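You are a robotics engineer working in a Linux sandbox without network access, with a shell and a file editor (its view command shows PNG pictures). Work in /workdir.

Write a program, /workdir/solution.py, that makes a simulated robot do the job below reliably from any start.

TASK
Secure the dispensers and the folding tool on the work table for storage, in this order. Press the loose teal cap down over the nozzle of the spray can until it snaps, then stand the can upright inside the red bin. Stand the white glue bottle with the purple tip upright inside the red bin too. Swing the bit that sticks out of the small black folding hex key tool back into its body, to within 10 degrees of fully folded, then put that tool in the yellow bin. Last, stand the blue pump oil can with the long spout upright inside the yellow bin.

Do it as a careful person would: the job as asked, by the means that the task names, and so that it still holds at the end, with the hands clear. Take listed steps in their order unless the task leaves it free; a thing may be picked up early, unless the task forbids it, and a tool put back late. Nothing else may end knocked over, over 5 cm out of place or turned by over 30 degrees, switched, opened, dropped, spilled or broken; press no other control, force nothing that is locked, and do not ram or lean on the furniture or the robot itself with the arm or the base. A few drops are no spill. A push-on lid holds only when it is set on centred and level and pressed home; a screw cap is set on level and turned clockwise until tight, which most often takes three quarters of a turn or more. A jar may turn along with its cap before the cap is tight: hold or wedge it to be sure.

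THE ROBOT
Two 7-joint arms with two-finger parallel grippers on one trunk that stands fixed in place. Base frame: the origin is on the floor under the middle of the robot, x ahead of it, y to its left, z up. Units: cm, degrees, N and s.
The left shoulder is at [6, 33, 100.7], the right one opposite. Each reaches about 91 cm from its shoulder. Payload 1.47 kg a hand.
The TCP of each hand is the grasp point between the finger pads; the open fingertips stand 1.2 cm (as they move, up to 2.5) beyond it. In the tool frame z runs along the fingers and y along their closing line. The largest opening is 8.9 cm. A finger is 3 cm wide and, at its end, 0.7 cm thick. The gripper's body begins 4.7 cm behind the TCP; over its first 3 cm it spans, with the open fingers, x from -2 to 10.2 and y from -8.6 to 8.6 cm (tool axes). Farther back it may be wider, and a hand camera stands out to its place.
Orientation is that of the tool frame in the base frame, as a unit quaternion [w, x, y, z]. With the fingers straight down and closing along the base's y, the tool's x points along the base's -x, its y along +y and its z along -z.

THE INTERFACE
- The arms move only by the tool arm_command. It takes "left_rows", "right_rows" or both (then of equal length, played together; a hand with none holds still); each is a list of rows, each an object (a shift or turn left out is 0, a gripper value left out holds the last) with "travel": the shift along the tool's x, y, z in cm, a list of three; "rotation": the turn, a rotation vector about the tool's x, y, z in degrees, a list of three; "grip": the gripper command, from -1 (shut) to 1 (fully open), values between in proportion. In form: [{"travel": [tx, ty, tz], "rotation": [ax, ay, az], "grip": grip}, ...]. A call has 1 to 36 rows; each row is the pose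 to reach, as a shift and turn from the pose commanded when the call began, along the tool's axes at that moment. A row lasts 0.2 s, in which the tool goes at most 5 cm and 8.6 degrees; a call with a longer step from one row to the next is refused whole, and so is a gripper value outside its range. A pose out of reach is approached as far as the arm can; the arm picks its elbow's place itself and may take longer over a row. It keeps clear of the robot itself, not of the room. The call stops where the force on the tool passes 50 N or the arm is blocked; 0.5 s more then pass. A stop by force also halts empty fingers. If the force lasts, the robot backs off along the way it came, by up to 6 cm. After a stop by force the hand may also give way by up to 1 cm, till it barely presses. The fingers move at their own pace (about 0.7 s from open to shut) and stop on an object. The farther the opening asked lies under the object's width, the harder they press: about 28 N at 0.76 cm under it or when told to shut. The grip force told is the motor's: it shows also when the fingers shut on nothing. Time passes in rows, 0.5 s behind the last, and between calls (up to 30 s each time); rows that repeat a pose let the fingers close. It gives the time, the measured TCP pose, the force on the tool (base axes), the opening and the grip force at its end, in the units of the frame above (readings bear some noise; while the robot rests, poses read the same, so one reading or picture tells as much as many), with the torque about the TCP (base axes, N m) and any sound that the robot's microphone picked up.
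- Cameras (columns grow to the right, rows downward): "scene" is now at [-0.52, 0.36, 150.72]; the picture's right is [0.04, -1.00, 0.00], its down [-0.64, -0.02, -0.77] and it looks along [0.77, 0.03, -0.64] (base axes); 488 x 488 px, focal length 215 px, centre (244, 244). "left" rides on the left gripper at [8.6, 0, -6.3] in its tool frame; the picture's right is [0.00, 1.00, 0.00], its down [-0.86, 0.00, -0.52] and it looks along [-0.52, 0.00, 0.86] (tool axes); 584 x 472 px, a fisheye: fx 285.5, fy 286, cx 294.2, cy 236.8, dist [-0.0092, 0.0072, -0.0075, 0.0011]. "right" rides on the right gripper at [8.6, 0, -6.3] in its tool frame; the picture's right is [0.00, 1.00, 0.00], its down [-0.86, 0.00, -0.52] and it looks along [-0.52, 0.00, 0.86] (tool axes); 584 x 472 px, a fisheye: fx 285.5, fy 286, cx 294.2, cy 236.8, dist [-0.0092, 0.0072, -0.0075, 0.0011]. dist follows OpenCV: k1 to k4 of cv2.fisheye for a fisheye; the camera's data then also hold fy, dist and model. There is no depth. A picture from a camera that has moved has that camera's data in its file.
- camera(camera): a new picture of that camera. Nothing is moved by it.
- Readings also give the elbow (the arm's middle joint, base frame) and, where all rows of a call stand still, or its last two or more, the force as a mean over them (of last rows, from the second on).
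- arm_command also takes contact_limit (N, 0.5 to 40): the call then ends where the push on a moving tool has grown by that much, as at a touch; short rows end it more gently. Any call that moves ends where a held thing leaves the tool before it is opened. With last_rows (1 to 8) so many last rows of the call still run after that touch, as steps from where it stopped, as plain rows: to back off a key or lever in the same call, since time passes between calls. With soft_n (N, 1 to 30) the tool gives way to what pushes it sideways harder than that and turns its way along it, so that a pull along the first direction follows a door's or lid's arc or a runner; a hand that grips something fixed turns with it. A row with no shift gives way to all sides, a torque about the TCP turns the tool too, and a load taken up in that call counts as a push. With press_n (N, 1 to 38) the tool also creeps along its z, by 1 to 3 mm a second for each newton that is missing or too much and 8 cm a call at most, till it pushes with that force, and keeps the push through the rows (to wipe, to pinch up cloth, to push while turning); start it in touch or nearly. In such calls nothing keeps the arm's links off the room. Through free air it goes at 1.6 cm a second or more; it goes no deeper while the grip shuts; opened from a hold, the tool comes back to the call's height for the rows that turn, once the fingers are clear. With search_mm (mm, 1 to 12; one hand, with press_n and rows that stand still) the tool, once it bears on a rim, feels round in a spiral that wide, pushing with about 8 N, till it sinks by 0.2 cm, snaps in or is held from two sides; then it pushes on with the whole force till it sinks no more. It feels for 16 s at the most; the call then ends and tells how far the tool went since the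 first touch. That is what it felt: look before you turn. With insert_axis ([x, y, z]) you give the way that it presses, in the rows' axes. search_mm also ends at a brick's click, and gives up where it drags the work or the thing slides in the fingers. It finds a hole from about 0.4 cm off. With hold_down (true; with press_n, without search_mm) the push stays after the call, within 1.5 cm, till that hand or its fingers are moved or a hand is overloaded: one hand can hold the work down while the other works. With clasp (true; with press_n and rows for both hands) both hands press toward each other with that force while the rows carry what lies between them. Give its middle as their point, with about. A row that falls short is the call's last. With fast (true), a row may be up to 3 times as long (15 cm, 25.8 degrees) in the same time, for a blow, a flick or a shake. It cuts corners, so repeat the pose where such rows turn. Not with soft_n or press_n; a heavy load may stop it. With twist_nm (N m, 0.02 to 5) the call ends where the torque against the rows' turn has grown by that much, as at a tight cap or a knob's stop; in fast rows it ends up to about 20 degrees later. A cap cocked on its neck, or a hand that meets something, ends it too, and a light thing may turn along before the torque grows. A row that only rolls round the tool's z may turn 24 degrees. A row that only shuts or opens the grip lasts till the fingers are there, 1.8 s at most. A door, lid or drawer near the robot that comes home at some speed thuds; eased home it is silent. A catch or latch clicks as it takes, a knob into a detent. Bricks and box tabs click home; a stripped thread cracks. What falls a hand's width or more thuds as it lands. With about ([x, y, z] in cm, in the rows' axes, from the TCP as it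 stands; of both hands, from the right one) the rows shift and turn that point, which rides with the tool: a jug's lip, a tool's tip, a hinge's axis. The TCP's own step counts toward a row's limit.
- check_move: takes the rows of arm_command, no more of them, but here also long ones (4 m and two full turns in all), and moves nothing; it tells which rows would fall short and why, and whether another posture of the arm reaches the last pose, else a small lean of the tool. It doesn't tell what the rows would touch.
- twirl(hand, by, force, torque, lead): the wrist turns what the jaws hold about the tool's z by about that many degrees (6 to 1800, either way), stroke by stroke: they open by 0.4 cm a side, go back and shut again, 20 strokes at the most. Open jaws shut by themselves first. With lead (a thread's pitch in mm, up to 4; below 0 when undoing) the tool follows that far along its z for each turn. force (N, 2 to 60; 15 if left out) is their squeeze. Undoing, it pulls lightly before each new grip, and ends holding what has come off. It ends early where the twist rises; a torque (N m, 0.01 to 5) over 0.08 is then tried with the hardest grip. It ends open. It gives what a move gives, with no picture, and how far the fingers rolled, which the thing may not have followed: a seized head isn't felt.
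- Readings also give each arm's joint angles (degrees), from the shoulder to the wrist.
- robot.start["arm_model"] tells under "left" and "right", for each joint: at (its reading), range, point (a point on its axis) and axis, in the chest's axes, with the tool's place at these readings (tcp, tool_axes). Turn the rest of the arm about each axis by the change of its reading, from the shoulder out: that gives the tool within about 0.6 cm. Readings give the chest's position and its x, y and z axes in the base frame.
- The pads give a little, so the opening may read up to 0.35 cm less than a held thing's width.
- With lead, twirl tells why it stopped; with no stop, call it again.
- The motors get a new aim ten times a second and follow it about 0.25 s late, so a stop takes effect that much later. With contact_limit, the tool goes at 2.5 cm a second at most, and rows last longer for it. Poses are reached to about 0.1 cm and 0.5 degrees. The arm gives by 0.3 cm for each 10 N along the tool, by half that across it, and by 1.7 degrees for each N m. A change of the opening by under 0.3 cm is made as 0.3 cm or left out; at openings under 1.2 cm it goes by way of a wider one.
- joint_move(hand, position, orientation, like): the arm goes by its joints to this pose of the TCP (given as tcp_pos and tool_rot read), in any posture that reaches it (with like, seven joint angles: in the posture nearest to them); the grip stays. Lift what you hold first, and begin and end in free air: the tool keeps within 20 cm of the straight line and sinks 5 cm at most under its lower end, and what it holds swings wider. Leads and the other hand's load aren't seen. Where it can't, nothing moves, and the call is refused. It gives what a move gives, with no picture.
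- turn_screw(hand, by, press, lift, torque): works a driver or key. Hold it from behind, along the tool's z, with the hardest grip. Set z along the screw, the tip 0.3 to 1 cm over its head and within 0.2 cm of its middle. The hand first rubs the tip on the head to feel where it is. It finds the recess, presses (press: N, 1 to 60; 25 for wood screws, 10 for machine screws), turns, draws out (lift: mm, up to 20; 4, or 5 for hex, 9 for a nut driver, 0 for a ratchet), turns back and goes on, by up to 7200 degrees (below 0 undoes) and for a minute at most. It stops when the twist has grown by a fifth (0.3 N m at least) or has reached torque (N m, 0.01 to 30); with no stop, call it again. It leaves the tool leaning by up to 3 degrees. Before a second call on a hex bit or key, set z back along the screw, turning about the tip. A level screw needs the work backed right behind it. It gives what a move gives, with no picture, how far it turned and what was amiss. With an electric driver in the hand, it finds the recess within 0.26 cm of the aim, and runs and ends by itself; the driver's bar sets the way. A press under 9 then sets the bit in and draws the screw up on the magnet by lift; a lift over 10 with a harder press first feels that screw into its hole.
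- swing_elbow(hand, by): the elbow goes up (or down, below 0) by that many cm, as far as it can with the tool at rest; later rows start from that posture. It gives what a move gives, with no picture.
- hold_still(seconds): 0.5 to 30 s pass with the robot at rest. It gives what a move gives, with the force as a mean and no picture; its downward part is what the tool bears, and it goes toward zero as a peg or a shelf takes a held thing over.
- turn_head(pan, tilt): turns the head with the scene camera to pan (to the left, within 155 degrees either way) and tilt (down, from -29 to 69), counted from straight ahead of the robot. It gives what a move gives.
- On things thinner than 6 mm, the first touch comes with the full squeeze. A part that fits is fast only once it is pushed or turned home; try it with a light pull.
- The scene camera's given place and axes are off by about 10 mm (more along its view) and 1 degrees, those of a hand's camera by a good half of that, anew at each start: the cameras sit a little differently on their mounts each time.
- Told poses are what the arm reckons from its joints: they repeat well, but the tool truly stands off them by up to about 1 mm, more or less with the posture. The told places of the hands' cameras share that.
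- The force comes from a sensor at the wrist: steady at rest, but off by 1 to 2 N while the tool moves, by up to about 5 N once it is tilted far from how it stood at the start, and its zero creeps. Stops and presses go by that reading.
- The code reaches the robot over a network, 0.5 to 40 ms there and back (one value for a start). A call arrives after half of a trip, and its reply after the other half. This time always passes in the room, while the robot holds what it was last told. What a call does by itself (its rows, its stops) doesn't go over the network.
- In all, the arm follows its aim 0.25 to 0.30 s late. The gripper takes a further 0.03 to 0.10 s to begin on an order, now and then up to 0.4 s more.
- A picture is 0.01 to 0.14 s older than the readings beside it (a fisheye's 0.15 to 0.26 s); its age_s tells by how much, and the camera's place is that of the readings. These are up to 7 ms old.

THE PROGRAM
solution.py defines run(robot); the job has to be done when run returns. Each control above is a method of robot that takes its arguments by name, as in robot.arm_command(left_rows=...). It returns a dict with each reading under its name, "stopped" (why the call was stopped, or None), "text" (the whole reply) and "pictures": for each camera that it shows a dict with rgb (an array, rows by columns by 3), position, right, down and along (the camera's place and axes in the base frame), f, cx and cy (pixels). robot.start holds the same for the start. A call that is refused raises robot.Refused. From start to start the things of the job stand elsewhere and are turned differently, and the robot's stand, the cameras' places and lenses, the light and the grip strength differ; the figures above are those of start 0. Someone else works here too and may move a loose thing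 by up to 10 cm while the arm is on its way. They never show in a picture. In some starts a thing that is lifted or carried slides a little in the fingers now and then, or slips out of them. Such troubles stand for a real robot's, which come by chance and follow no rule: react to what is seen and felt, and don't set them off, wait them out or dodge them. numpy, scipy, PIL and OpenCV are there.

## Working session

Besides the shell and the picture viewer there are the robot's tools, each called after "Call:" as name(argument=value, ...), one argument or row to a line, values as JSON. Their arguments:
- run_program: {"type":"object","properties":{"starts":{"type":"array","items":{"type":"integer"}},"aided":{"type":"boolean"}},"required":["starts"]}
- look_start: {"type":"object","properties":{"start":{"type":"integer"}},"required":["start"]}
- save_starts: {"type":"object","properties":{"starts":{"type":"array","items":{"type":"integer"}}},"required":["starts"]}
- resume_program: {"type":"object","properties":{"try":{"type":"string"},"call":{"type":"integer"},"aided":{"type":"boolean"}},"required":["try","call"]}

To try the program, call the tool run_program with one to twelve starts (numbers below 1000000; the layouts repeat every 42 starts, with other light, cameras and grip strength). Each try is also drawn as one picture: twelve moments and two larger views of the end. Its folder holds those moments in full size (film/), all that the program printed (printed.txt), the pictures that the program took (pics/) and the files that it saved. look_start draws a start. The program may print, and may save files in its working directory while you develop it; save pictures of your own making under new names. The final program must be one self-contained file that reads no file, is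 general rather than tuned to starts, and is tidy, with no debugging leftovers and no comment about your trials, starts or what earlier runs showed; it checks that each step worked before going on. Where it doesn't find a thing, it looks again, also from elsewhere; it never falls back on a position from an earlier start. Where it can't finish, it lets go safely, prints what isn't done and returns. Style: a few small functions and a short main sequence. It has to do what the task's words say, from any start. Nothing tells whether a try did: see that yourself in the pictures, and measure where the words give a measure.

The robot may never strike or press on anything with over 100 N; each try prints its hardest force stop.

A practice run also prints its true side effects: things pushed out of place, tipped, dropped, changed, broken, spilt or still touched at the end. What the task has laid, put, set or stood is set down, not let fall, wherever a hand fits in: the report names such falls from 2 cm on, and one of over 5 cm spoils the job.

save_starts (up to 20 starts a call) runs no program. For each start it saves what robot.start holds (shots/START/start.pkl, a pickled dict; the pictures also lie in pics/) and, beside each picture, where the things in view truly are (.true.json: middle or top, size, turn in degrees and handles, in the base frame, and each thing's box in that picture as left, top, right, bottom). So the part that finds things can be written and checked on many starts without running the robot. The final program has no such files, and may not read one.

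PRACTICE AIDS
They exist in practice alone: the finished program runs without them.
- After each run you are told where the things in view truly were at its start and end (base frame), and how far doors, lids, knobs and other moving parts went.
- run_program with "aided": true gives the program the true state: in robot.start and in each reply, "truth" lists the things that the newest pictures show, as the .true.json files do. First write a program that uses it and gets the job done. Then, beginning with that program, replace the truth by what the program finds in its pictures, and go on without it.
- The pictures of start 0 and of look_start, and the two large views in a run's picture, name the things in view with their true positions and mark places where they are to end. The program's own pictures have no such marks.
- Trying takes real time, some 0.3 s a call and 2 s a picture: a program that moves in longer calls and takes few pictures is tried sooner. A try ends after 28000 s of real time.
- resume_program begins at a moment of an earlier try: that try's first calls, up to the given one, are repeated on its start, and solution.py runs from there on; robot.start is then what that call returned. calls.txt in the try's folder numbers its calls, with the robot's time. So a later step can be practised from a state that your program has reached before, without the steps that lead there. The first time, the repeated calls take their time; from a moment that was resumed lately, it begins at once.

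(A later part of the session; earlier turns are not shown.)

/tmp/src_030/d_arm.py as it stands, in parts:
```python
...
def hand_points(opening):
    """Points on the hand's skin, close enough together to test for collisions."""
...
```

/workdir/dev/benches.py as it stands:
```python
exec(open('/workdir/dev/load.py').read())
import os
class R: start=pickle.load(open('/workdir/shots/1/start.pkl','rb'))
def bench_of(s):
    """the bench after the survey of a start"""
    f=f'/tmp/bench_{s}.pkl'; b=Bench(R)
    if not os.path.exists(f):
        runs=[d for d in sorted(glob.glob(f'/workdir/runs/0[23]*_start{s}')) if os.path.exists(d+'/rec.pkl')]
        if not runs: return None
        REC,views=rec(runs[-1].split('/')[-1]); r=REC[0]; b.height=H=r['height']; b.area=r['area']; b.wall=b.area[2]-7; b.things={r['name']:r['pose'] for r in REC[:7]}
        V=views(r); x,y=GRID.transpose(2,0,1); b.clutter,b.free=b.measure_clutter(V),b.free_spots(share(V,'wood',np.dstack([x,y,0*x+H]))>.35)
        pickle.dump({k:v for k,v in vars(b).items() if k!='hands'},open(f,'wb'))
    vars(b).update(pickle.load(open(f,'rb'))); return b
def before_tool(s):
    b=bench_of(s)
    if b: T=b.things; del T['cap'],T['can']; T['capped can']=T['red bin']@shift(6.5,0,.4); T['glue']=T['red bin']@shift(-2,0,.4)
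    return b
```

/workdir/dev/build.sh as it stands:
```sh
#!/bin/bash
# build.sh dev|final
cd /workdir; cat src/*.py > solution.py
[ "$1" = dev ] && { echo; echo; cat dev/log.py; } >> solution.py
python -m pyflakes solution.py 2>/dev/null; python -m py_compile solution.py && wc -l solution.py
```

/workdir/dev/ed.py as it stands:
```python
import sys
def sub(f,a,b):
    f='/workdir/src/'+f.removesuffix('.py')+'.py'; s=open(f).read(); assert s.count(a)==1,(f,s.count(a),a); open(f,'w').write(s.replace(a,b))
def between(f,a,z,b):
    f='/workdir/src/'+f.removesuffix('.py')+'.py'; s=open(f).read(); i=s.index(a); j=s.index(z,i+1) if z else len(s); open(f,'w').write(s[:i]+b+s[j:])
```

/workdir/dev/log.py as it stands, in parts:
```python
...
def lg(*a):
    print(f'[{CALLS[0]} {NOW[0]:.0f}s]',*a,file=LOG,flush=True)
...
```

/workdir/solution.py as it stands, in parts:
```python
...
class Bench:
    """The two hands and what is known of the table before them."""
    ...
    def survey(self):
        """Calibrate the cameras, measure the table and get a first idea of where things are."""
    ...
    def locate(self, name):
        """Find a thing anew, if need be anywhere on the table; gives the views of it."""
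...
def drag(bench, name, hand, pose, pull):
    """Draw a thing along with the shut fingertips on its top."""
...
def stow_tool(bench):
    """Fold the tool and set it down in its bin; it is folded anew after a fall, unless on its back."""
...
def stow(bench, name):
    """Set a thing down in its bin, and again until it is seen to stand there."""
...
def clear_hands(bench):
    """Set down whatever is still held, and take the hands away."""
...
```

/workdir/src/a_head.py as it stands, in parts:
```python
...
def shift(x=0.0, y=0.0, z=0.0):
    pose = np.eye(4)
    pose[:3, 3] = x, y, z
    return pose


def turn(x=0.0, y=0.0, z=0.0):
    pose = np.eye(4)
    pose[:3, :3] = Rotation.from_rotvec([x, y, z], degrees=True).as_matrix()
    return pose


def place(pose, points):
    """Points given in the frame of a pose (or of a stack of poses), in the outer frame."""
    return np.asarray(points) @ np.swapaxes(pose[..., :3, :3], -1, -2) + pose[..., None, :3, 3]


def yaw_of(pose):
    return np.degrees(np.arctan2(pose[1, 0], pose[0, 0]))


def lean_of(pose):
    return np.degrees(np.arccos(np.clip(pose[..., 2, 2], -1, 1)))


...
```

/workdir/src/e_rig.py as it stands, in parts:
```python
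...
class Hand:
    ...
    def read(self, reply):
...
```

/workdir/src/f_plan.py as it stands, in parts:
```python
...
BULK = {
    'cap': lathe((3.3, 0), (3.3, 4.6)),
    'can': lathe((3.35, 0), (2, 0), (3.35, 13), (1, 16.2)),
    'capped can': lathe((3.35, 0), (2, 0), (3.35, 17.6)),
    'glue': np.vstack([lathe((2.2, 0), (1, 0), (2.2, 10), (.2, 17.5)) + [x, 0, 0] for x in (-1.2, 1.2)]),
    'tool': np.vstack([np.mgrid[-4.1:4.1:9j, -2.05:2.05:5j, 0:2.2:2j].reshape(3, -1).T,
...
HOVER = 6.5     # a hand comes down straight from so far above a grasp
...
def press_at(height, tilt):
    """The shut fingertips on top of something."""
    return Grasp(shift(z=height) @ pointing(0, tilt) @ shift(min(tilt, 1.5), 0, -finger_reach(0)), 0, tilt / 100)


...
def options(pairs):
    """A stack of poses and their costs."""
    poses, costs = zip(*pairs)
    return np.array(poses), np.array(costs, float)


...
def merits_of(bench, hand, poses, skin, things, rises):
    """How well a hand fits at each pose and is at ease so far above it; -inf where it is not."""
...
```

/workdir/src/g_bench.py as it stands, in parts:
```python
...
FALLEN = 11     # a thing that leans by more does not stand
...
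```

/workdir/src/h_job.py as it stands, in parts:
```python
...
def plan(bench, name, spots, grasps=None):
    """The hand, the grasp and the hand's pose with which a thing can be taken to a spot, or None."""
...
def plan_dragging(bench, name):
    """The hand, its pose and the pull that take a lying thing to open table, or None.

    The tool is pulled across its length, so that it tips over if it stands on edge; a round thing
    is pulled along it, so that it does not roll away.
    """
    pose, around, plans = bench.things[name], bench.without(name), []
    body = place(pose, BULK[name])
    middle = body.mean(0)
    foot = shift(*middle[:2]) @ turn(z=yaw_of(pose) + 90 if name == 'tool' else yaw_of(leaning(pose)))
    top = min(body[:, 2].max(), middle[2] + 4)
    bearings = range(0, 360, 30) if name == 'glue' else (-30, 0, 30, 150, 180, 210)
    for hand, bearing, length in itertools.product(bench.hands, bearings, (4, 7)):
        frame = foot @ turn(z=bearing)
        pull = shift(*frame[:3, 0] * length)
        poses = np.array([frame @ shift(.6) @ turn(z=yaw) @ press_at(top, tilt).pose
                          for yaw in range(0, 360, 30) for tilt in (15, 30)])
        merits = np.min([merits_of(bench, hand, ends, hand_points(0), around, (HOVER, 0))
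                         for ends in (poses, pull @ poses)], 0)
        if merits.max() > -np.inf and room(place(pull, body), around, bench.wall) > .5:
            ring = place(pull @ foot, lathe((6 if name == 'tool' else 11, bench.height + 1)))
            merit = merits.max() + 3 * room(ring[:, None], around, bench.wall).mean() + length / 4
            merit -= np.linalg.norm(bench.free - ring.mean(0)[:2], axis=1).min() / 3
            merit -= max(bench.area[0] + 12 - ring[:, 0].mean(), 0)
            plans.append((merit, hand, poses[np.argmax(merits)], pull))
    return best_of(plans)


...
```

```bash
cd /workdir; python - <<'EOF'
exec(open('dev/ed.py').read())
sub('h_job.py',"""        poses = np.array([frame @ shift(.6) @ turn(z=yaw) @ press_at(top, tilt).pose
                          for yaw in range(0, 360, 30) for tilt in (15, 30)])
        merits = np.min([merits_of(bench, hand, ends, hand_points(0), around, (HOVER, 0))
                         for ends in (poses, pull @ poses)], 0)
""","""        poses, costs = options((frame @ shift(off) @ turn(z=yaw) @ press_at(top, tilt).pose, off)
                               for yaw in range(0, 360, 30) for off, tilt in ((.6, 15), (.6, 30), (1.3, 45)))
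        merits = np.min([merits_of(bench, hand, ends, hand_points(0), around, (HOVER, 0))
                         for ends in (poses, pull @ poses)], 0) - costs
""")
EOF
cat > dev/t_land.py <<'EOF'
exec(open('/workdir/dev/benches.py').read())
rng=np.random.default_rng(int(sys.argv[1])); BODY=BULK['tool'][:90]
for s in map(int,sys.argv[2:]):
    b=before_tool(s); T=b.things; out=[]
    for k in range(5):
        while 1:
            bn=T[rng.choice(['red bin','yellow bin'])]
            P=shift(b.area[0]+rng.uniform(6,30),rng.uniform(T['red bin'][1,3],T['yellow bin'][1,3]),b.height)@turn(z=rng.uniform(0,360)); T['tool']=P
            pts=place(P,BULK['tool'])
            loc=[place(np.linalg.inv(T[n]),pts) for n in ('red bin','yellow bin')]
            g=min(np.maximum(abs(l[:,0])-11.5,abs(l[:,1])-7.25).min() for l in loc)
            if 0<g<1.2: break
        how=''
        for step in range(4):
            if plan(b,'tool',spare_spots): how+='P'; break
            d=plan_dragging(b,'tool')
            if not d: how+='X'; print('   X',s,T['tool'][:2,3].round(1),round(yaw_of(T['tool'])),[(np.linalg.inv(T[n])@T['tool'])[:2,3].round(1) for n in ('red bin','yellow bin')],[round(yaw_of(np.linalg.inv(T[n])@T['tool'])) for n in ('red bin','yellow bin')]); break
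            how+=f'd{180-lean_of(d[1]):.0f}'; T['tool']=d[2]@T['tool']
        out.append(how)
    print(s,out,flush=True)
EOF
(timeout 550 python dev/t_land.py 1 0 1 2 3 4 5 6 7 8 9 10 11 > /tmp/l1.txt &  timeout 550 python dev/t_land.py 2 12 13 14 15 16 17 18 19 20 21 22 23 > /tmp/l2.txt; wait); cat /tmp/l1.txt /tmp/l2.txt
```

```text
   X 0 [73.3 24.6] 53 [array([ 34.5, -17.7]), array([-15.1,  -0.1])] [-56, -70]
   X 0 [77.4 26.4] 69 [array([ 34.8, -22.1]), array([-15.9,  -4.6])] [-40, -54]
   X 0 [80.8 31.4] -122 [array([ 38.4, -27. ]), array([-13.6, -10.2])] [129, 115]
   X 0 [77.4 -5.8] 139 [array([  4.4, -11.8]), array([-42.8,  13. ])] [30, 16]
0 ['X', 'X', 'X', 'X', 'P']
   X 1 [71.5 38.2] 71 [array([23.3, 49.7]), array([12.8, -9.6])] [63, 38]
1 ['d30P', 'X', 'P', 'd30P', 'P']
   X 2 [78.1 35.9] -148 [array([-16.2, -38.4]), array([-16.4,   8.2])] [31, 14]
2 ['P', 'd30P', 'd45P', 'd45P', 'X']
   X 3 [74.2  0.3] 72 [array([ 11.7, -10.3]), array([46.6, -1.5])] [-1, 140]
   X 3 [74.1 -3.9] 50 [array([  7.7, -11.4]), array([50.4, -3.2])] [-23, 118]
3 ['X', 'P', 'X', 'd45P', 'P']
   X 4 [80.  45.5] -120 [array([-46.3,  21.2]), array([12.4, 11.9])] [-38, -68]
4 ['d30P', 'X', 'd45P', 'd30P', 'd30P']
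   X 5 [72.2 31. ] 19 [array([-1.8, 36.3]), array([ 8.6, 11.9])] [38, 111]
   X 5 [72.9 34.3] 39 [array([-2.2, 39.7]), array([ 5.3, 12.5])] [58, 131]
5 ['d30P', 'X', 'X', 'P', 'd30P']
6 ['P', 'P', 'P', 'd45P', 'P']
   X 7 [80.9 -6.9] -163 [array([  0.7, -16.3]), array([-45.6, -20.5])] [102, 113]
7 ['P', 'd30P', 'd45P', 'P', 'X']
   X 8 [83.4 40.2] 28 [array([-20.2, -52.5]), array([-10.3, -12.6])] [-154, -94]
8 ['X', 'd30P', 'P', 'd45P', 'P']
   X 9 [68.2 44.7] 125 [array([ 54.6, -10.1]), array([ 0.5, 12. ])] [35, -145]
9 ['d30P', 'd45P', 'X', 'P', 'd45P']
   X 10 [69.  27.6] 62 [array([-1. , 36.6]), array([ 6.5, 10.2])] [69, -175]
10 ['d30P', 'X', 'P', 'P', 'P']
   X 11 [77.  -9.8] 99 [array([14.5, -2.1]), array([33.9, 38.2])] [88, -138]
   X 11 [76.4 37.2] -97 [array([22.6, 44.2]), array([-5.1, 12. ])] [-108, 26]
11 ['P', 'X', 'P', 'X', 'P']
12 ['P', 'P', 'd30P', 'd30P', 'P']
13 ['P', 'P', 'P', 'd45P', 'P']
14 ['d45P', 'd45P', 'P', 'd30P', 'd30P']
   X 15 [76.3 38.6] -35 [array([36.9, 30.5]), array([ 8.3, 11.8])] [-65, 50]
15 ['d30P', 'X', 'P', 'P', 'd30P']
   X 16 [ 69.5 -13.4] 1 [array([  1.2, -11.6]), array([ 22.1, -52.1])] [-89, 14]
   X 16 [74.4 34.3] -72 [array([ 49. , -16.5]), array([15.5, -4.5])] [-162, -59]
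   X 16 [ 68.6 -12. ] -69 [array([  2.7, -10.8]), array([ 20.9, -50.9])] [-159, -55]
16 ['X', 'X', 'X', 'd30P', 'd30P']
17 ['P', 'd45P', 'P', 'd30P', 'd30P']
18 ['d30P', 'd15P', 'P', 'P', 'P']
19 ['P', 'P', 'P', 'P', 'd45P']
20 ['P', 'd45P', 'P', 'P', 'd30P']
   X 21 [78.2 38. ] 84 [array([-53.4,  -5.5]), array([ -8.7, -10.3])] [-169, -8]
   X 21 [83.4 44.6] -175 [array([-61.2,  -2.4]), array([ -2.3, -15.8])] [-69, 93]
21 ['X', 'd45P', 'P', 'X', 'd45d30P']
22 ['d45P', 'P', 'd30P', 'd15P', 'P']
   X 23 [75.3 39.3] -132 [array([51.2, -3. ]), array([16.3, -3.2])] [143, -134]
   X 23 [74.6 37.2] 57 [array([49.1, -2.5]), array([15.6, -5.2])] [-27, 56]
23 ['P', 'P', 'P', 'X', 'X']
```

```bash
cd /workdir; python - <<'EOF'
exec(open('dev/ed.py').read())
sub('h_job.py',"""    bearings = range(0, 360, 30) if name == 'glue' else (-30, 0, 30, 150, 180, 210)
""","""    flat = name == 'glue' or lean_of(pose) < FALLEN
    bearings = range(0, 360, 30) if flat else (-30, 0, 30, 150, 180, 210)
""")
sub('h_job.py',"""    The tool is pulled across its length, so that it tips over if it stands on edge; a round thing
    is pulled along it, so that it does not roll away.
""","""    The tool on its edge is pulled across its length, so that it tips over; a round thing is pulled
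    along it, so that it does not roll away.
""")
EOF
(timeout 550 python dev/t_land.py 1 0 1 2 3 4 5 6 7 8 9 10 11 > /tmp/l1.txt &  timeout 550 python dev/t_land.py 2 12 13 14 15 16 17 18 19 20 21 22 23 > /tmp/l2.txt; wait); cat /tmp/l1.txt /tmp/l2.txt
```

```text
   X 0 [80.8 31.4] -122 [array([ 38.4, -27. ]), array([-13.6, -10.2])] [129, 115]
   X 0 [77.4 -5.8] 139 [array([  4.4, -11.8]), array([-42.8,  13. ])] [30, 16]
0 ['d45P', 'd45P', 'X', 'X', 'P']
1 ['d30P', 'd45P', 'P', 'd30P', 'P']
   X 2 [78.1 35.9] -148 [array([-16.2, -38.4]), array([-16.4,   8.2])] [31, 14]
2 ['P', 'd30P', 'd45P', 'd45P', 'X']
   X 3 [74.1 -3.9] 50 [array([  7.7, -11.4]), array([50.4, -3.2])] [-23, 118]
3 ['d45P', 'P', 'X', 'd45P', 'P']
   X 4 [80.  45.5] -120 [array([-46.3,  21.2]), array([12.4, 11.9])] [-38, -68]
4 ['d30P', 'X', 'd45P', 'd30P', 'd30P']
   X 5 [72.2 31. ] 19 [array([-1.8, 36.3]), array([ 8.6, 11.9])] [38, 111]
   X 5 [72.9 34.3] 39 [array([-2.2, 39.7]), array([ 5.3, 12.5])] [58, 131]
5 ['d30P', 'X', 'X', 'P', 'd30P']
6 ['P', 'P', 'P', 'd45P', 'P']
   X 7 [80.9 -6.9] -163 [array([  0.7, -16.3]), array([-45.6, -20.5])] [102, 113]
7 ['P', 'd30P', 'd45P', 'P', 'X']
   X 8 [83.4 40.2] 28 [array([-20.2, -52.5]), array([-10.3, -12.6])] [-154, -94]
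8 ['X', 'd30P', 'P', 'd45P', 'P']
   X 9 [68.2 44.7] 125 [array([ 54.6, -10.1]), array([ 0.5, 12. ])] [35, -145]
9 ['d30P', 'd45P', 'X', 'P', 'd45P']
10 ['d30P', 'd45P', 'P', 'P', 'P']
   X 11 [77.  -9.8] 99 [array([14.5, -2.1]), array([33.9, 38.2])] [88, -138]
11 ['P', 'X', 'P', 'd45P', 'P']
12 ['P', 'P', 'd30P', 'd45P', 'P']
13 ['P', 'P', 'P', 'd45P', 'P']
14 ['d45P', 'd45P', 'P', 'd30P', 'd30P']
   X 15 [76.3 38.6] -35 [array([36.9, 30.5]), array([ 8.3, 11.8])] [-65, 50]
15 ['d30P', 'X', 'P', 'P', 'd30P']
   X 16 [ 69.5 -13.4] 1 [array([  1.2, -11.6]), array([ 22.1, -52.1])] [-89, 14]
   X 16 [74.4 34.3] -72 [array([ 49. , -16.5]), array([15.5, -4.5])] [-162, -59]
   X 16 [ 68.6 -12. ] -69 [array([  2.7, -10.8]), array([ 20.9, -50.9])] [-159, -55]
16 ['X', 'X', 'X', 'd30P', 'd30P']
17 ['P', 'd45P', 'P', 'd30P', 'd30P']
18 ['d30P', 'd30P', 'P', 'P', 'P']
19 ['P', 'P', 'P', 'P', 'd45P']
20 ['P', 'd45P', 'P', 'P', 'd30P']
   X 21 [78.2 38. ] 84 [array([-53.4,  -5.5]), array([ -8.7, -10.3])] [-169, -8]
   X 21 [83.4 44.6] -175 [array([-61.2,  -2.4]), array([ -2.3, -15.8])] [-69, 93]
21 ['X', 'd45P', 'P', 'X', 'd45d30d30d30']
22 ['d45P', 'P', 'd30P', 'd15P', 'P']
   X 23 [75.3 39.3] -132 [array([51.2, -3. ]), array([16.3, -3.2])] [143, -134]
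   X 23 [74.6 37.2] 57 [array([49.1, -2.5]), array([15.6, -5.2])] [-27, 56]
23 ['P', 'P', 'P', 'X', 'X']
```

```bash
cd /workdir; cat > dev/resume_tool.py <<'EOF'

# experiment: from the tool on
def _run(robot):
    b=Bench(robot); b.survey(); T=b.things
    del T['cap'],T['can']; T['capped can']=T['red bin']@shift(6.5,0,.4)
    try: stow_tool(b); stow(b,'oil can')
    except Trouble as e: print('trouble',e)
    clear_hands(b)
EOF
dev/build.sh dev; cat dev/resume_tool.py >> solution.py
```

```text
1730 solution.py
```

Call:
resume_program(
  try="032_start5",
  call=337,
  aided=true,
)

```text
start 5: the program ran to its end; ended at 1004 s after 271 calls; force stops 0; side effects: none; picture: runs/034_start5/film.png
truly, at the start (base frame, cm): contact cleaner can middle [71.8, 21.6, 79.6], turned -24.0 degrees; parts bin top [61.9, -3.9, 71.9], turned 71.0 degrees; glue bottle middle [61.4, -29.6, 80.2], turned 142.0 degrees; folding hex key tool middle [57.3, 13.0, 72.6], turned -153.0 degrees; parts bin middle [60.8, 40.1, 77.7], turned -3.0 degrees; oil can middle [66.4, -54.8, 80.8], turned -16.0 degrees; lid middle [57.0, 23.0, 73.8], turned 90.0 degrees; six millimetre hex key middle [55.8, 14.6, 72.7], turned to 0.0 degrees (shut 0.0, open 180.0); parts bin middle [61.9, -3.9, 77.7], turned 71.0 degrees
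truly, at the end (base frame, cm): contact cleaner can middle [67.9, -6.5, 80.0], turned -28.0 degrees; glue bottle middle [60.3, -4.1, 80.6], turned 161.0 degrees; folding hex key tool middle [59.6, 34.4, 73.0], turned 132.0 degrees; parts bin middle [60.8, 40.1, 77.7], turned -3.0 degrees; oil can middle [57.7, 41.3, 81.2], turned 51.0 degrees; parts bin top [60.8, 40.1, 71.9], turned -3.0 degrees; grey fan plug middle [55.0, -72.5, 93.0], turned 180.0 degrees
truly, parts that move: six millimetre hex key turns from 0 (shut) to 180 (open) degrees: 0 at the start, 0 to 4.4 on the way, 4.4 at the end; fold-out cross-head bit turns from 0 (shut) to 180 (open) degrees: 180 at the start, -0 to 180 on the way, 0.1 at the end; two millimetre hex key turns from 0 (shut) to 180 (open) degrees: 0 at the start, 0 to 7 on the way, 7 at the end; three millimetre hex key turns from 0 (shut) to 180 (open) degrees: 0 at the start, 0 to 22.3 on the way, 19.7 at the end; five millimetre hex key turns from 0 (shut) to 180 (open) degrees: 0 at the start, 0 to 5.7 on the way, 5.7 at the end; four millimetre hex key turns from 0 (shut) to 180 (open) degrees: 0 at the start, 0 to 8.4 on the way, 8.4 at the end; fan rotor turns from 0 (shut) to 360 (open) degrees: -0 at the start, -0 to -0 on the way, -0 at the end; hand vacuum switch turns from -11 (shut) to 11 (open) degrees: -11 at the start, -11 to -11 on the way, -11 at the end
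```

```bash
cd /workdir; grep -v -E '  hold|  way|carry' runs/034_start5/log.txt | cut -c1-170 | head -70
```

```text
[42 587s]   see red bin n10 q 0.85 [61.63 -4.58 71.43] face 0.31/0.00 yaw -19 tilt 0  err [-0.07 -0.08] 0.2 ttilt 0
[42 587s]   see yellow bin n10 q 0.92 [60.61 40.01 71.43] face 0.26/0.00 yaw -93 tilt 0  err [-0.19 -0.09] 0.5 ttilt 0
[42 587s]   see oil can n10 q 0.80 [ 69.12 -55.86  71.43] face 0.80/0.00 yaw -18 tilt 1  err [-0.07 -0.26] -1.8 ttilt 0
[42 587s]   see glue n10 q 0.84 [60.26 -4.22 71.43] face 0.58/0.58 yaw 162 tilt 0  err [-0.04 -0.12] 0.5 ttilt 0
[42 587s]   see cap n10 q 0.10 [ 70.61 -18.22  71.43]   err [  2.71 -11.72] ttilt 0
[42 587s]   see can n10 q 0.27 [ 47.24 -23.34  71.43]   err [-20.66 -16.84] ttilt 0
[42 587s]   see tool n10 q 0.74 [69.92 10.1  71.43] face 0.28/0.19 yaw -125 tilt 0 bit 0.15 keys 0.04 tbit 170.5  err [0.02 0.1 ] 1.9 ttilt 1
[42 587s] height 71.43 area [ 50. 105. -66.  70.] free 280 [array([ 0.32,  0.7 , -0.27, -0.15,  0.11,  0.1 ]), array([-0.2 ,  0.04, -0.44,  0.37, -0.42, -0.15])]
[49 598s]   see yellow bin n2 q 0.89 [60.57 39.87 71.43] face 0.67/0.00 yaw -93 tilt 0 moved 0.1 err [-0.23 -0.23] 0.3 ttilt 0
[55 604s]   see tool n2 q 0.83 [69.67 10.39 71.43] face 0.90/0.36 yaw -128 tilt 0 bit 0.59 keys 0.09 tbit 170.5 moved 0.4 err [-0.23  0.39] -1.2 ttilt 1
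[55 604s] plan tool folding left grasp [5] gap 1.4 (2s)
[60 613s]   see tool n1 q 0.61 [70.01 10.33 71.43] face 0.96/0.41 yaw -128 tilt 0 bit 0.57 keys 0.10 tbit 170.5 moved 0.3 err [0.11 0.33] -0.6 ttilt 1
[62 618s] grab l [70.13 10.98 74.52] w 4.08 F [0.8 0.1 0.1] q [ 24  55  -3  72 -10  50  80] (0s)
[63 620s] pick l [70.   10.96 77.17] w 4.08 F [ 0.8  0.2 -1.1] q [ 24  52  -3  73 -10  53  79] (0s)
[68 636s]   sweep at [67.   15.   89.12] pitch 57 yaw -105
[74 655s] fold True bit 0.0 keys [0.8, 0.4, 16.2, 0.8, 3.0] depth [np.float64(1.72)] (0s)
[76 661s]   let_go tool w 4.08 z 0.06 at [67.11 12.8 ]
[78 665s] set_down True l [67.12 12.68 98.46] w 5.15 F [0.5 0.6 0.2] q [ 27  42 -10  54  -3  88 110] (0s)
[78 665s] put_aside  (0s)
[84 672s]   see yellow bin n2 q 0.89 [60.57 39.85 71.43] face 0.67/0.00 yaw -93 tilt 0 moved 0.0 err [-0.23 -0.25] 0.2 ttilt 0
[90 677s]   see tool n2 q 0.86 [66.96 12.1  71.43] face 0.42/0.33 yaw 90 tilt 0 bit 0.01 keys 0.08 tbit 0.0 moved 0.2 err [-0.24  0.2 ] 179.9 ttilt 1
[90 677s] plan tool homes left grasp [7] gap 3.0 (3s)
[95 688s]   see tool n1 q 0.72 [67.06 12.24 71.43] face 0.67/0.42 yaw 90 tilt 0 bit 0.01 keys 0.14 tbit 0.0 moved 0.2 err [-0.14  0.34] 179.7 ttilt 1
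[97 693s] grab l [66.94 11.37 74.65] w 4.13 F [ 0.9  0.7 -1. ] q [  10   48    3   87   40   45 -107] (0s)
[98 694s]   !! arm_command stopped in row 3 (left hand): the held thing left the tool;  
[99 695s]   let_go tool w 0.0 z 2.76 at [66.93 11.47]
[101 698s] pick raised Lost('the tool is not in the fingers')
[107 704s]   see yellow bin n2 q 0.88 [60.57 39.85 71.43] face 0.66/0.00 yaw -93 tilt 0 moved 0.0 err [-0.23 -0.25] 0.2 ttilt 0
[113 709s]   see tool n2 q 0.88 [66.9  11.79 71.43] face 0.41/0.34 yaw 88 tilt 0 bit 0.01 keys 0.09 tbit 0.1 moved 0.4 err [-0.2   0.19] 179.5 ttilt 1
[113 709s] plan tool folding left grasp [7] gap 2.9 (2s)
[118 718s]   see tool n1 q 0.72 [67.01 12.14 71.43] face 0.58/0.38 yaw 88 tilt 0 bit 0.01 keys 0.15 tbit 0.1 moved 0.4 err [-0.09  0.54] 179.8 ttilt 1
[120 723s] grab l [66.85 11.12 74.7 ] w 4.08 F [0.7 0.6 1.7] q [  10   49    3   86   39   47 -108] (0s)
[121 724s] pick l [66.84 11.08 77.41] w 4.08 F [ 0.5  0.5 -2.5] q [  10   46    3   86   38   49 -106] (0s)
[126 743s]   sweep at [67.   18.   86.96] pitch 68 yaw -105
[132 762s] fold True bit 0.2 keys [0.0, 0.0, 16.3, 0.8, 3.1] depth [np.float64(1.6)] (0s)
[133 765s]   !! arm_command stopped in row 10 (left hand): the held thing left the tool; 
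[134 766s]   let_go tool w 0.0 z 3.99 at [66.63 16.83]
[136 769s] set_down raised Lost('the tool is not in the fingers')
[136 769s] put_aside raised Lost('the tool is not in the fingers')
[142 775s]   see yellow bin n2 q 0.88 [60.58 39.85 71.43] face 0.66/0.00 yaw -93 tilt 0 moved 0.0 err [-0.22 -0.25] 0.2 ttilt 0
[148 781s]   see tool n2 q 0.83 [64.41 15.45 71.43] face 0.50/0.30 yaw 87 tilt 0 bit 0.02 keys 0.13 tbit 5.8 moved 1.6 err [-0.19  0.25] -0.8 ttilt 1
[148 781s] plan tool folding left grasp [6] gap 3.0 (3s)
[153 792s]   see tool n1 q 0.66 [64.49 15.44 71.43] face 0.70/0.22 yaw 87 tilt 0 bit 0.01 keys 0.14 tbit 5.8 moved 0.1 err [-0.11  0.24] -0.9 ttilt 1
[155 796s] grab l [64.41 14.81 74.63] w 4.08 F [ 0.8  0.9 -0.7] q [   9   43    4   95   26   42 -101] (0s)
[156 798s] pick l [64.34 14.64 77.36] w 4.08 F [ 0.8  0.6 -2.5] q [   9   40    3   96   25   44 -100] (0s)
[161 818s]   sweep at [67.   15.   86.96] pitch 68 yaw -105
[167 839s] fold True bit 0.0 keys [4.4, 5.6, 22.3, 8.3, 7.0] depth [np.float64(1.89)] (0s)
[169 846s]   let_go tool w 4.08 z 0.11 at [67.45 15.63]
[171 849s] set_down True l [67.32 15.77 98.37] w 5.15 F [ 0.8  0.6 -0.6] q [ 60  45 -60  75  20  72  67] (0s)
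[171 849s] put_aside  (0s)
[177 856s]   see yellow bin n2 q 0.87 [60.57 39.85 71.43] face 0.66/0.00 yaw -93 tilt 0 moved 0.0 err [-0.23 -0.25] 0.1 ttilt 0
[183 861s]   see tool n2 q 0.86 [66.93 15.41 71.43] face 0.39/0.28 yaw 59 tilt 0 bit 0.02 keys 0.08 tbit 0.0 moved 0.4 err [-0.27  0.31] 178.8 ttilt 1
[183 861s] plan tool homes left grasp [7] gap 1.4 (3s)
[188 872s]   see tool n1 q 0.72 [67.14 15.31 71.43] face 0.46/0.33 yaw 60 tilt 0 bit 0.02 keys 0.07 tbit 0.0 moved 0.2 err [-0.06  0.21] 179.7 ttilt 1
[190 877s] grab l [66.58 14.77 74.63] w 4.13 F [ 0.3  0.8 -0.7] q [   8   59    0   66   29   71 -127] (0s)
[191 878s] pick l [66.56 14.87 77.4 ] w 4.13 F [ 0.6  0.8 -2.7] q [   8   56    0   67   29   73 -126] (0s)
[193 880s]   see yellow bin n1 q 0.51 [61.04 40.36 71.43] face 0.00/0.00 yaw -95 tilt 0 moved 0.7 err [0.24 0.26] -1.5 ttilt 0
[196 884s]   see yellow bin n2 q 0.69 [60.74 40.59 71.43] face 0.00/0.00 yaw -93 tilt 0 moved 0.8 err [-0.06  0.49] 0.0 ttilt 0
[198 889s]   let_go tool w 4.13 z 0.09 at [58.55 33.58]
[200 892s] set_down True l [58.59 33.59 98.47] w 5.15 F [ 0.4  0.9 -0.8] q [  -2   24   -5   81   13   91 -147] (0s)
[200 892s] put_home True (1s)
[206 900s]   see yellow bin n2 q 0.87 [60.56 39.86 71.43] face 0.67/0.00 yaw -93 tilt 0 moved 0.0 err [-0.24 -0.24] 0.2 ttilt 0
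[212 906s]   see tool n2 q 0.87 [59.33 34.42 71.83] face 0.31/0.29 yaw 42 tilt 0 bit 0.01 keys 0.08 tbit 0.1 moved 0.2 err [-0.27  0.02] 179.8 ttilt 1
[218 911s]   see yellow bin n2 q 0.89 [60.57 39.85 71.43] face 0.66/0.00 yaw -93 tilt 0 moved 0.0 err [-0.23 -0.25] 0.2 ttilt 0
[225 919s]   see oil can n2 q 0.78 [ 69.15 -55.74  71.43] face 0.72/0.04 yaw -17 tilt 1 moved 0.1 err [-0.03 -0.14] -0.9 ttilt 0
[225 919s]   see fallen oil can n2 q 0.80 lean 1 ttilt 0 err [-0.06 -0.2  -0.06]
[225 919s] plan oil can homes NONE (0s)
[225 919s] plan oil can spare_spots right grasp [1] gap 3.0 (0s)
[230 929s]   see oil can n1 q 0.80 [ 69.26 -55.89  71.43] face 0.56/0.07 yaw -15 tilt 1 moved 0.2 err [ 0.07 -0.29] 0.6 ttilt 0
[232 934s] grab r [ 67.55 -55.41  87.24] w 0.88 F [0.8 0.7 0.6] q [-21  31   0  95   2  39  -5] (0s)
```

```bash
cd /workdir; cat > dev/drag45.py <<'EOF'

# experiment: steep drags, also toward a wall and away from it again
def _run(robot):
    global press_at
    b=Bench(robot); b.survey(); T=b.things
    for n in ('can','cap'):
        b.locate(n)
    pa=press_at
    press_at=lambda h,t: pa(h,45)
    for k in range(3):
        b.locate('tool'); t0=np.array(TRUTH['tool']['centre']); y0=TRUTH['tool']['yaw']
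        f=plan_dragging(b,'tool')
        if not f: lg('no drag'); break
        drag(b,'tool',*f); b.locate('tool'); lg('MOVED',np.array(TRUTH['tool']['centre'])-t0,'pull',f[2][:2,3],'turn',TRUTH['tool']['yaw']-y0,'heading',f[1][:2,2])
    clear_hands(b)
EOF
dev/build.sh dev; cat dev/drag45.py >> solution.py
```

```text
1730 solution.py
```

Call:
run_program(
  starts=[18,12,26],
  aided=true,
)

```text
start 18: the program ran to its end; ended at 218 s after 151 calls; force stops 0; side effects: vac plug was pushed out of place; picture: runs/035_start18/film.png
truly, at the start (base frame, cm): contact cleaner can middle [52.7, 24.0, 79.6], turned 59.0 degrees; parts bin top [45.2, -1.7, 71.9], turned -168.0 degrees; glue bottle middle [37.9, -28.2, 80.2], turned -151.0 degrees; folding hex key tool middle [59.0, 11.6, 72.6], turned -2.0 degrees; parts bin middle [52.6, 49.5, 77.7], turned 168.0 degrees; oil can middle [64.7, -48.2, 80.8], turned 177.0 degrees; parts bin top [52.6, 49.5, 71.9], turned 168.0 degrees; lid middle [42.0, 28.0, 73.8], turned 90.0 degrees; parts bin middle [45.2, -1.7, 77.7], turned -168.0 degrees; spare nozzle wheel middle [45.0, -10.1, 72.4], turned -168.0 degrees; spare nozzle wheel middle [50.2, -8.3, 72.4], turned -168.0 degrees
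truly, at the end (base frame, cm): contact cleaner can middle [52.7, 24.0, 79.6], turned 59.0 degrees; parts bin top [45.2, -1.7, 71.9], turned -168.0 degrees; glue bottle middle [37.9, -28.2, 80.2], turned -151.0 degrees; fold-out cross-head bit middle [77.4, 19.7, 72.5], turned to 177.9 degrees (shut 0.0, open 180.0); folding hex key tool middle [78.2, 14.5, 72.6], turned 11.0 degrees; parts bin middle [52.6, 49.5, 77.7], turned 168.0 degrees; oil can middle [64.7, -48.2, 80.8], turned 177.0 degrees; parts bin top [52.6, 49.5, 71.9], turned 168.0 degrees; grey fan plug middle [40.0, -67.5, 93.0], turned 180.0 degrees; lid middle [42.0, 28.0, 73.8], turned 90.0 degrees
truly, parts that move: fold-out cross-head bit turns from 0 (shut) to 180 (open) degrees: 178 at the start, 177.9 to 178 on the way, 177.9 at the end; five millimetre hex key turns from 0 (shut) to 180 (open) degrees: 0 at the start, 0 to 0.1 on the way, 0.1 at the end; six millimetre hex key turns from 0 (shut) to 180 (open) degrees: 0 at the start, 0 to 0.1 on the way, 0.1 at the end; four millimetre hex key turns from 0 (shut) to 180 (open) degrees: 0 at the start, 0 to 0.1 on the way, 0.1 at the end; fan rotor turns from 0 (shut) to 360 (open) degrees: -0 at the start, -0 to -0 on the way, -0 at the end; three millimetre hex key turns from 0 (shut) to 180 (open) degrees: 0 at the start, 0 to 0.1 on the way, 0.1 at the end; two millimetre hex key turns from 0 (shut) to 180 (open) degrees: 0 at the start, 0 to 0.1 on the way, 0.1 at the end; hand vacuum switch turns from -11 (shut) to 11 (open) degrees: -11 at the start, -11 to -11 on the way, -11 at the end

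start 12: the program crashed; ended at 116 s after 100 calls; force stops 5, the hardest at 62 N; side effects: parts bin tipped; parts bin tipped; contact cleaner tipped; glue tipped; spare wheel tipped; spare wheel tipped; picture: runs/035_start12/film.png
truly, at the start (base frame, cm): contact cleaner can middle [54.4, 14.5, 79.6], turned -79.0 degrees; parts bin top [62.7, -13.8, 71.9], turned -95.0 degrees; glue bottle middle [56.7, -31.9, 80.2], turned 138.0 degrees; folding hex key tool middle [68.1, 11.5, 72.6], turned 52.0 degrees; parts bin middle [62.4, 41.4, 77.7], turned 86.0 degrees; oil can middle [60.1, -55.8, 80.8], turned -44.0 degrees; parts bin top [62.4, 41.4, 71.9], turned 86.0 degrees; lid middle [57.0, 23.0, 73.8], turned 90.0 degrees; parts bin middle [62.7, -13.8, 77.7], turned -95.0 degrees
truly, at the end (base frame, cm): contact cleaner can middle [58.8, 25.3, 74.8], turned 3.0 degrees; parts bin top [67.3, -37.4, 78.7], turned -166.0 degrees; glue bottle middle [33.3, -64.6, 2.1], turned 88.0 degrees; fold-out cross-head bit middle [63.9, 14.0, 72.5], turned to 178.0 degrees (shut 0.0, open 180.0); folding hex key tool middle [68.4, 11.2, 72.6], turned 60.0 degrees; parts bin middle [27.8, 66.8, 7.3], turned -82.0 degrees; oil can middle [60.1, -55.8, 80.8], turned -44.0 degrees; parts bin top [28.6, 61.0, 7.2], turned -82.0 degrees; three millimetre hex key middle [67.0, 13.1, 72.6], turned to 0.0 degrees (shut 0.0, open 180.0); four millimetre hex key middle [69.7, 9.3, 72.7], turned to 0.0 degrees (shut 0.0, open 180.0); five millimetre hex key middle [70.0, 9.9, 72.7], turned to 0.0 degrees (shut 0.0, open 180.0); six millimetre hex key middle [70.5, 10.7, 72.7], turned to 0.0 degrees (shut 0.0, open 180.0); grey fan plug middle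 [55.0, -72.5, 93.0], turned 180.0 degrees; parts bin middle [61.6, -38.8, 78.8], turned -166.0 degrees; black hand vacuum plug middle [84.0, 0.0, 73.4], turned -10.0 degrees
truly, parts that move: fold-out cross-head bit turns from 0 (shut) to 180 (open) degrees: 178 at the start, 178 to 178 on the way, 178 at the end; two millimetre hex key turns from 0 (shut) to 180 (open) degrees: 0 at the start, 0 to 0 on the way, 0 at the end; three millimetre hex key turns from 0 (shut) to 180 (open) degrees: 0 at the start, 0 to 0 on the way, 0 at the end; four millimetre hex key turns from 0 (shut) to 180 (open) degrees: 0 at the start, 0 to 0 on the way, 0 at the end; five millimetre hex key turns from 0 (shut) to 180 (open) degrees: 0 at the start, 0 to 0 on the way, 0 at the end; six millimetre hex key turns from 0 (shut) to 180 (open) degrees: 0 at the start, 0 to 0 on the way, 0 at the end; fan rotor turns from 0 (shut) to 360 (open) degrees: -0.2 at the start, -0.2 to -0.2 on the way, -0.2 at the end
Traceback (most recent call last):
  File "solution.py", line 1704, in run
    try: _run(Spy(robot))
         ~~~~^^^^^^^^^^^^
  File "solution.py", line 1737, in _run
    b.locate(n)
    ~~~~~~~~^^^
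  File "solution.py", line 1065, in locate
    raise Trouble(f'the {name} cannot be found')
<run_path>.Trouble: the can cannot be found

start 26: the program ran to its end; ended at 192 s after 137 calls; force stops 0; side effects: none; picture: runs/035_start26/film.png
truly, at the start (base frame, cm): contact cleaner can middle [58.1, 6.9, 79.6], turned -97.0 degrees; glue bottle middle [57.9, -21.0, 80.2], turned 86.0 degrees; folding hex key tool middle [77.2, 19.0, 72.6], turned -3.0 degrees; parts bin middle [67.6, 45.0, 77.7], turned 96.0 degrees; oil can middle [85.7, -44.3, 80.8], turned 142.0 degrees; parts bin top [67.6, 45.0, 71.9], turned 96.0 degrees; lid middle [62.0, 28.0, 73.8], turned 90.0 degrees
truly, at the end (base frame, cm): contact cleaner can middle [58.1, 6.9, 79.6], turned -97.0 degrees; parts bin top [72.1, -3.5, 71.9], turned -4.0 degrees; glue bottle middle [57.9, -21.0, 80.2], turned 86.0 degrees; fold-out cross-head bit middle [82.0, 24.6, 72.5], turned to 177.9 degrees (shut 0.0, open 180.0); folding hex key tool middle [83.0, 19.4, 72.6], turned 14.0 degrees; parts bin middle [67.6, 45.0, 77.7], turned 96.0 degrees; oil can middle [85.7, -44.3, 80.8], turned 142.0 degrees; parts bin top [67.6, 45.0, 71.9], turned 96.0 degrees; grey fan plug middle [60.0, -67.5, 93.0], turned 180.0 degrees
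truly, parts that move: fold-out cross-head bit turns from 0 (shut) to 180 (open) degrees: 178 at the start, 177.9 to 178 on the way, 177.9 at the end; five millimetre hex key turns from 0 (shut) to 180 (open) degrees: 0 at the start, 0 to 0.1 on the way, 0.1 at the end; six millimetre hex key turns from 0 (shut) to 180 (open) degrees: 0 at the start, 0 to 0.1 on the way, 0.1 at the end; four millimetre hex key turns from 0 (shut) to 180 (open) degrees: 0 at the start, 0 to 0.1 on the way, 0.1 at the end; three millimetre hex key turns from 0 (shut) to 180 (open) degrees: 0 at the start, 0 to 0 on the way, 0 at the end
```

```bash
cd /workdir; grep -h -E 'MOVED|no drag|!!' runs/035_start*/log.txt | cut -c1-170 | head -70
```

```text
[13 18s]   !! joint_move stopped (left hand): the force on the tool passed its limit  
[16 21s]   !! joint_move stopped (left hand): the force on the tool passed its limit  
[19 24s]   !! joint_move stopped (left hand): the force on the tool passed its limit  
[22 28s]   !! joint_move None thud, thud
[23 29s]   !! hold_still None thud, thud
[29 39s]   !! joint_move stopped (right hand): the force on the tool passed its limit 
[32 41s]   !! joint_move stopped (right hand): the force on the tool passed its limit 
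[41 54s]   !! joint_move None thud
[90 120s] MOVED [7.  0.3 0. ] pull [ 7.   -0.17] turn 0.0 heading [0.02 0.71]
[120 169s] MOVED [ 7.  -0.9  0. ] pull [ 6.99 -0.41] turn 9.0 heading [-0.04 -0.71]
[150 215s] MOVED [5.2 3.5 0. ] pull [5.56 4.26] turn 4.0 heading [0.56 0.43]
[86 110s] MOVED [ 5. -2.  0.] pull [ 5.91 -3.76] turn 19.0 heading [ 0.33 -0.63]
[106 141s] MOVED [-5.7  0.8  0. ] pull [-6.74  1.89] turn 2.0 heading [ 0.49 -0.51]
[136 190s] MOVED [6.5 1.6 0. ] pull [6.74 1.88] turn -4.0 heading [ 0.5 -0.5]
```

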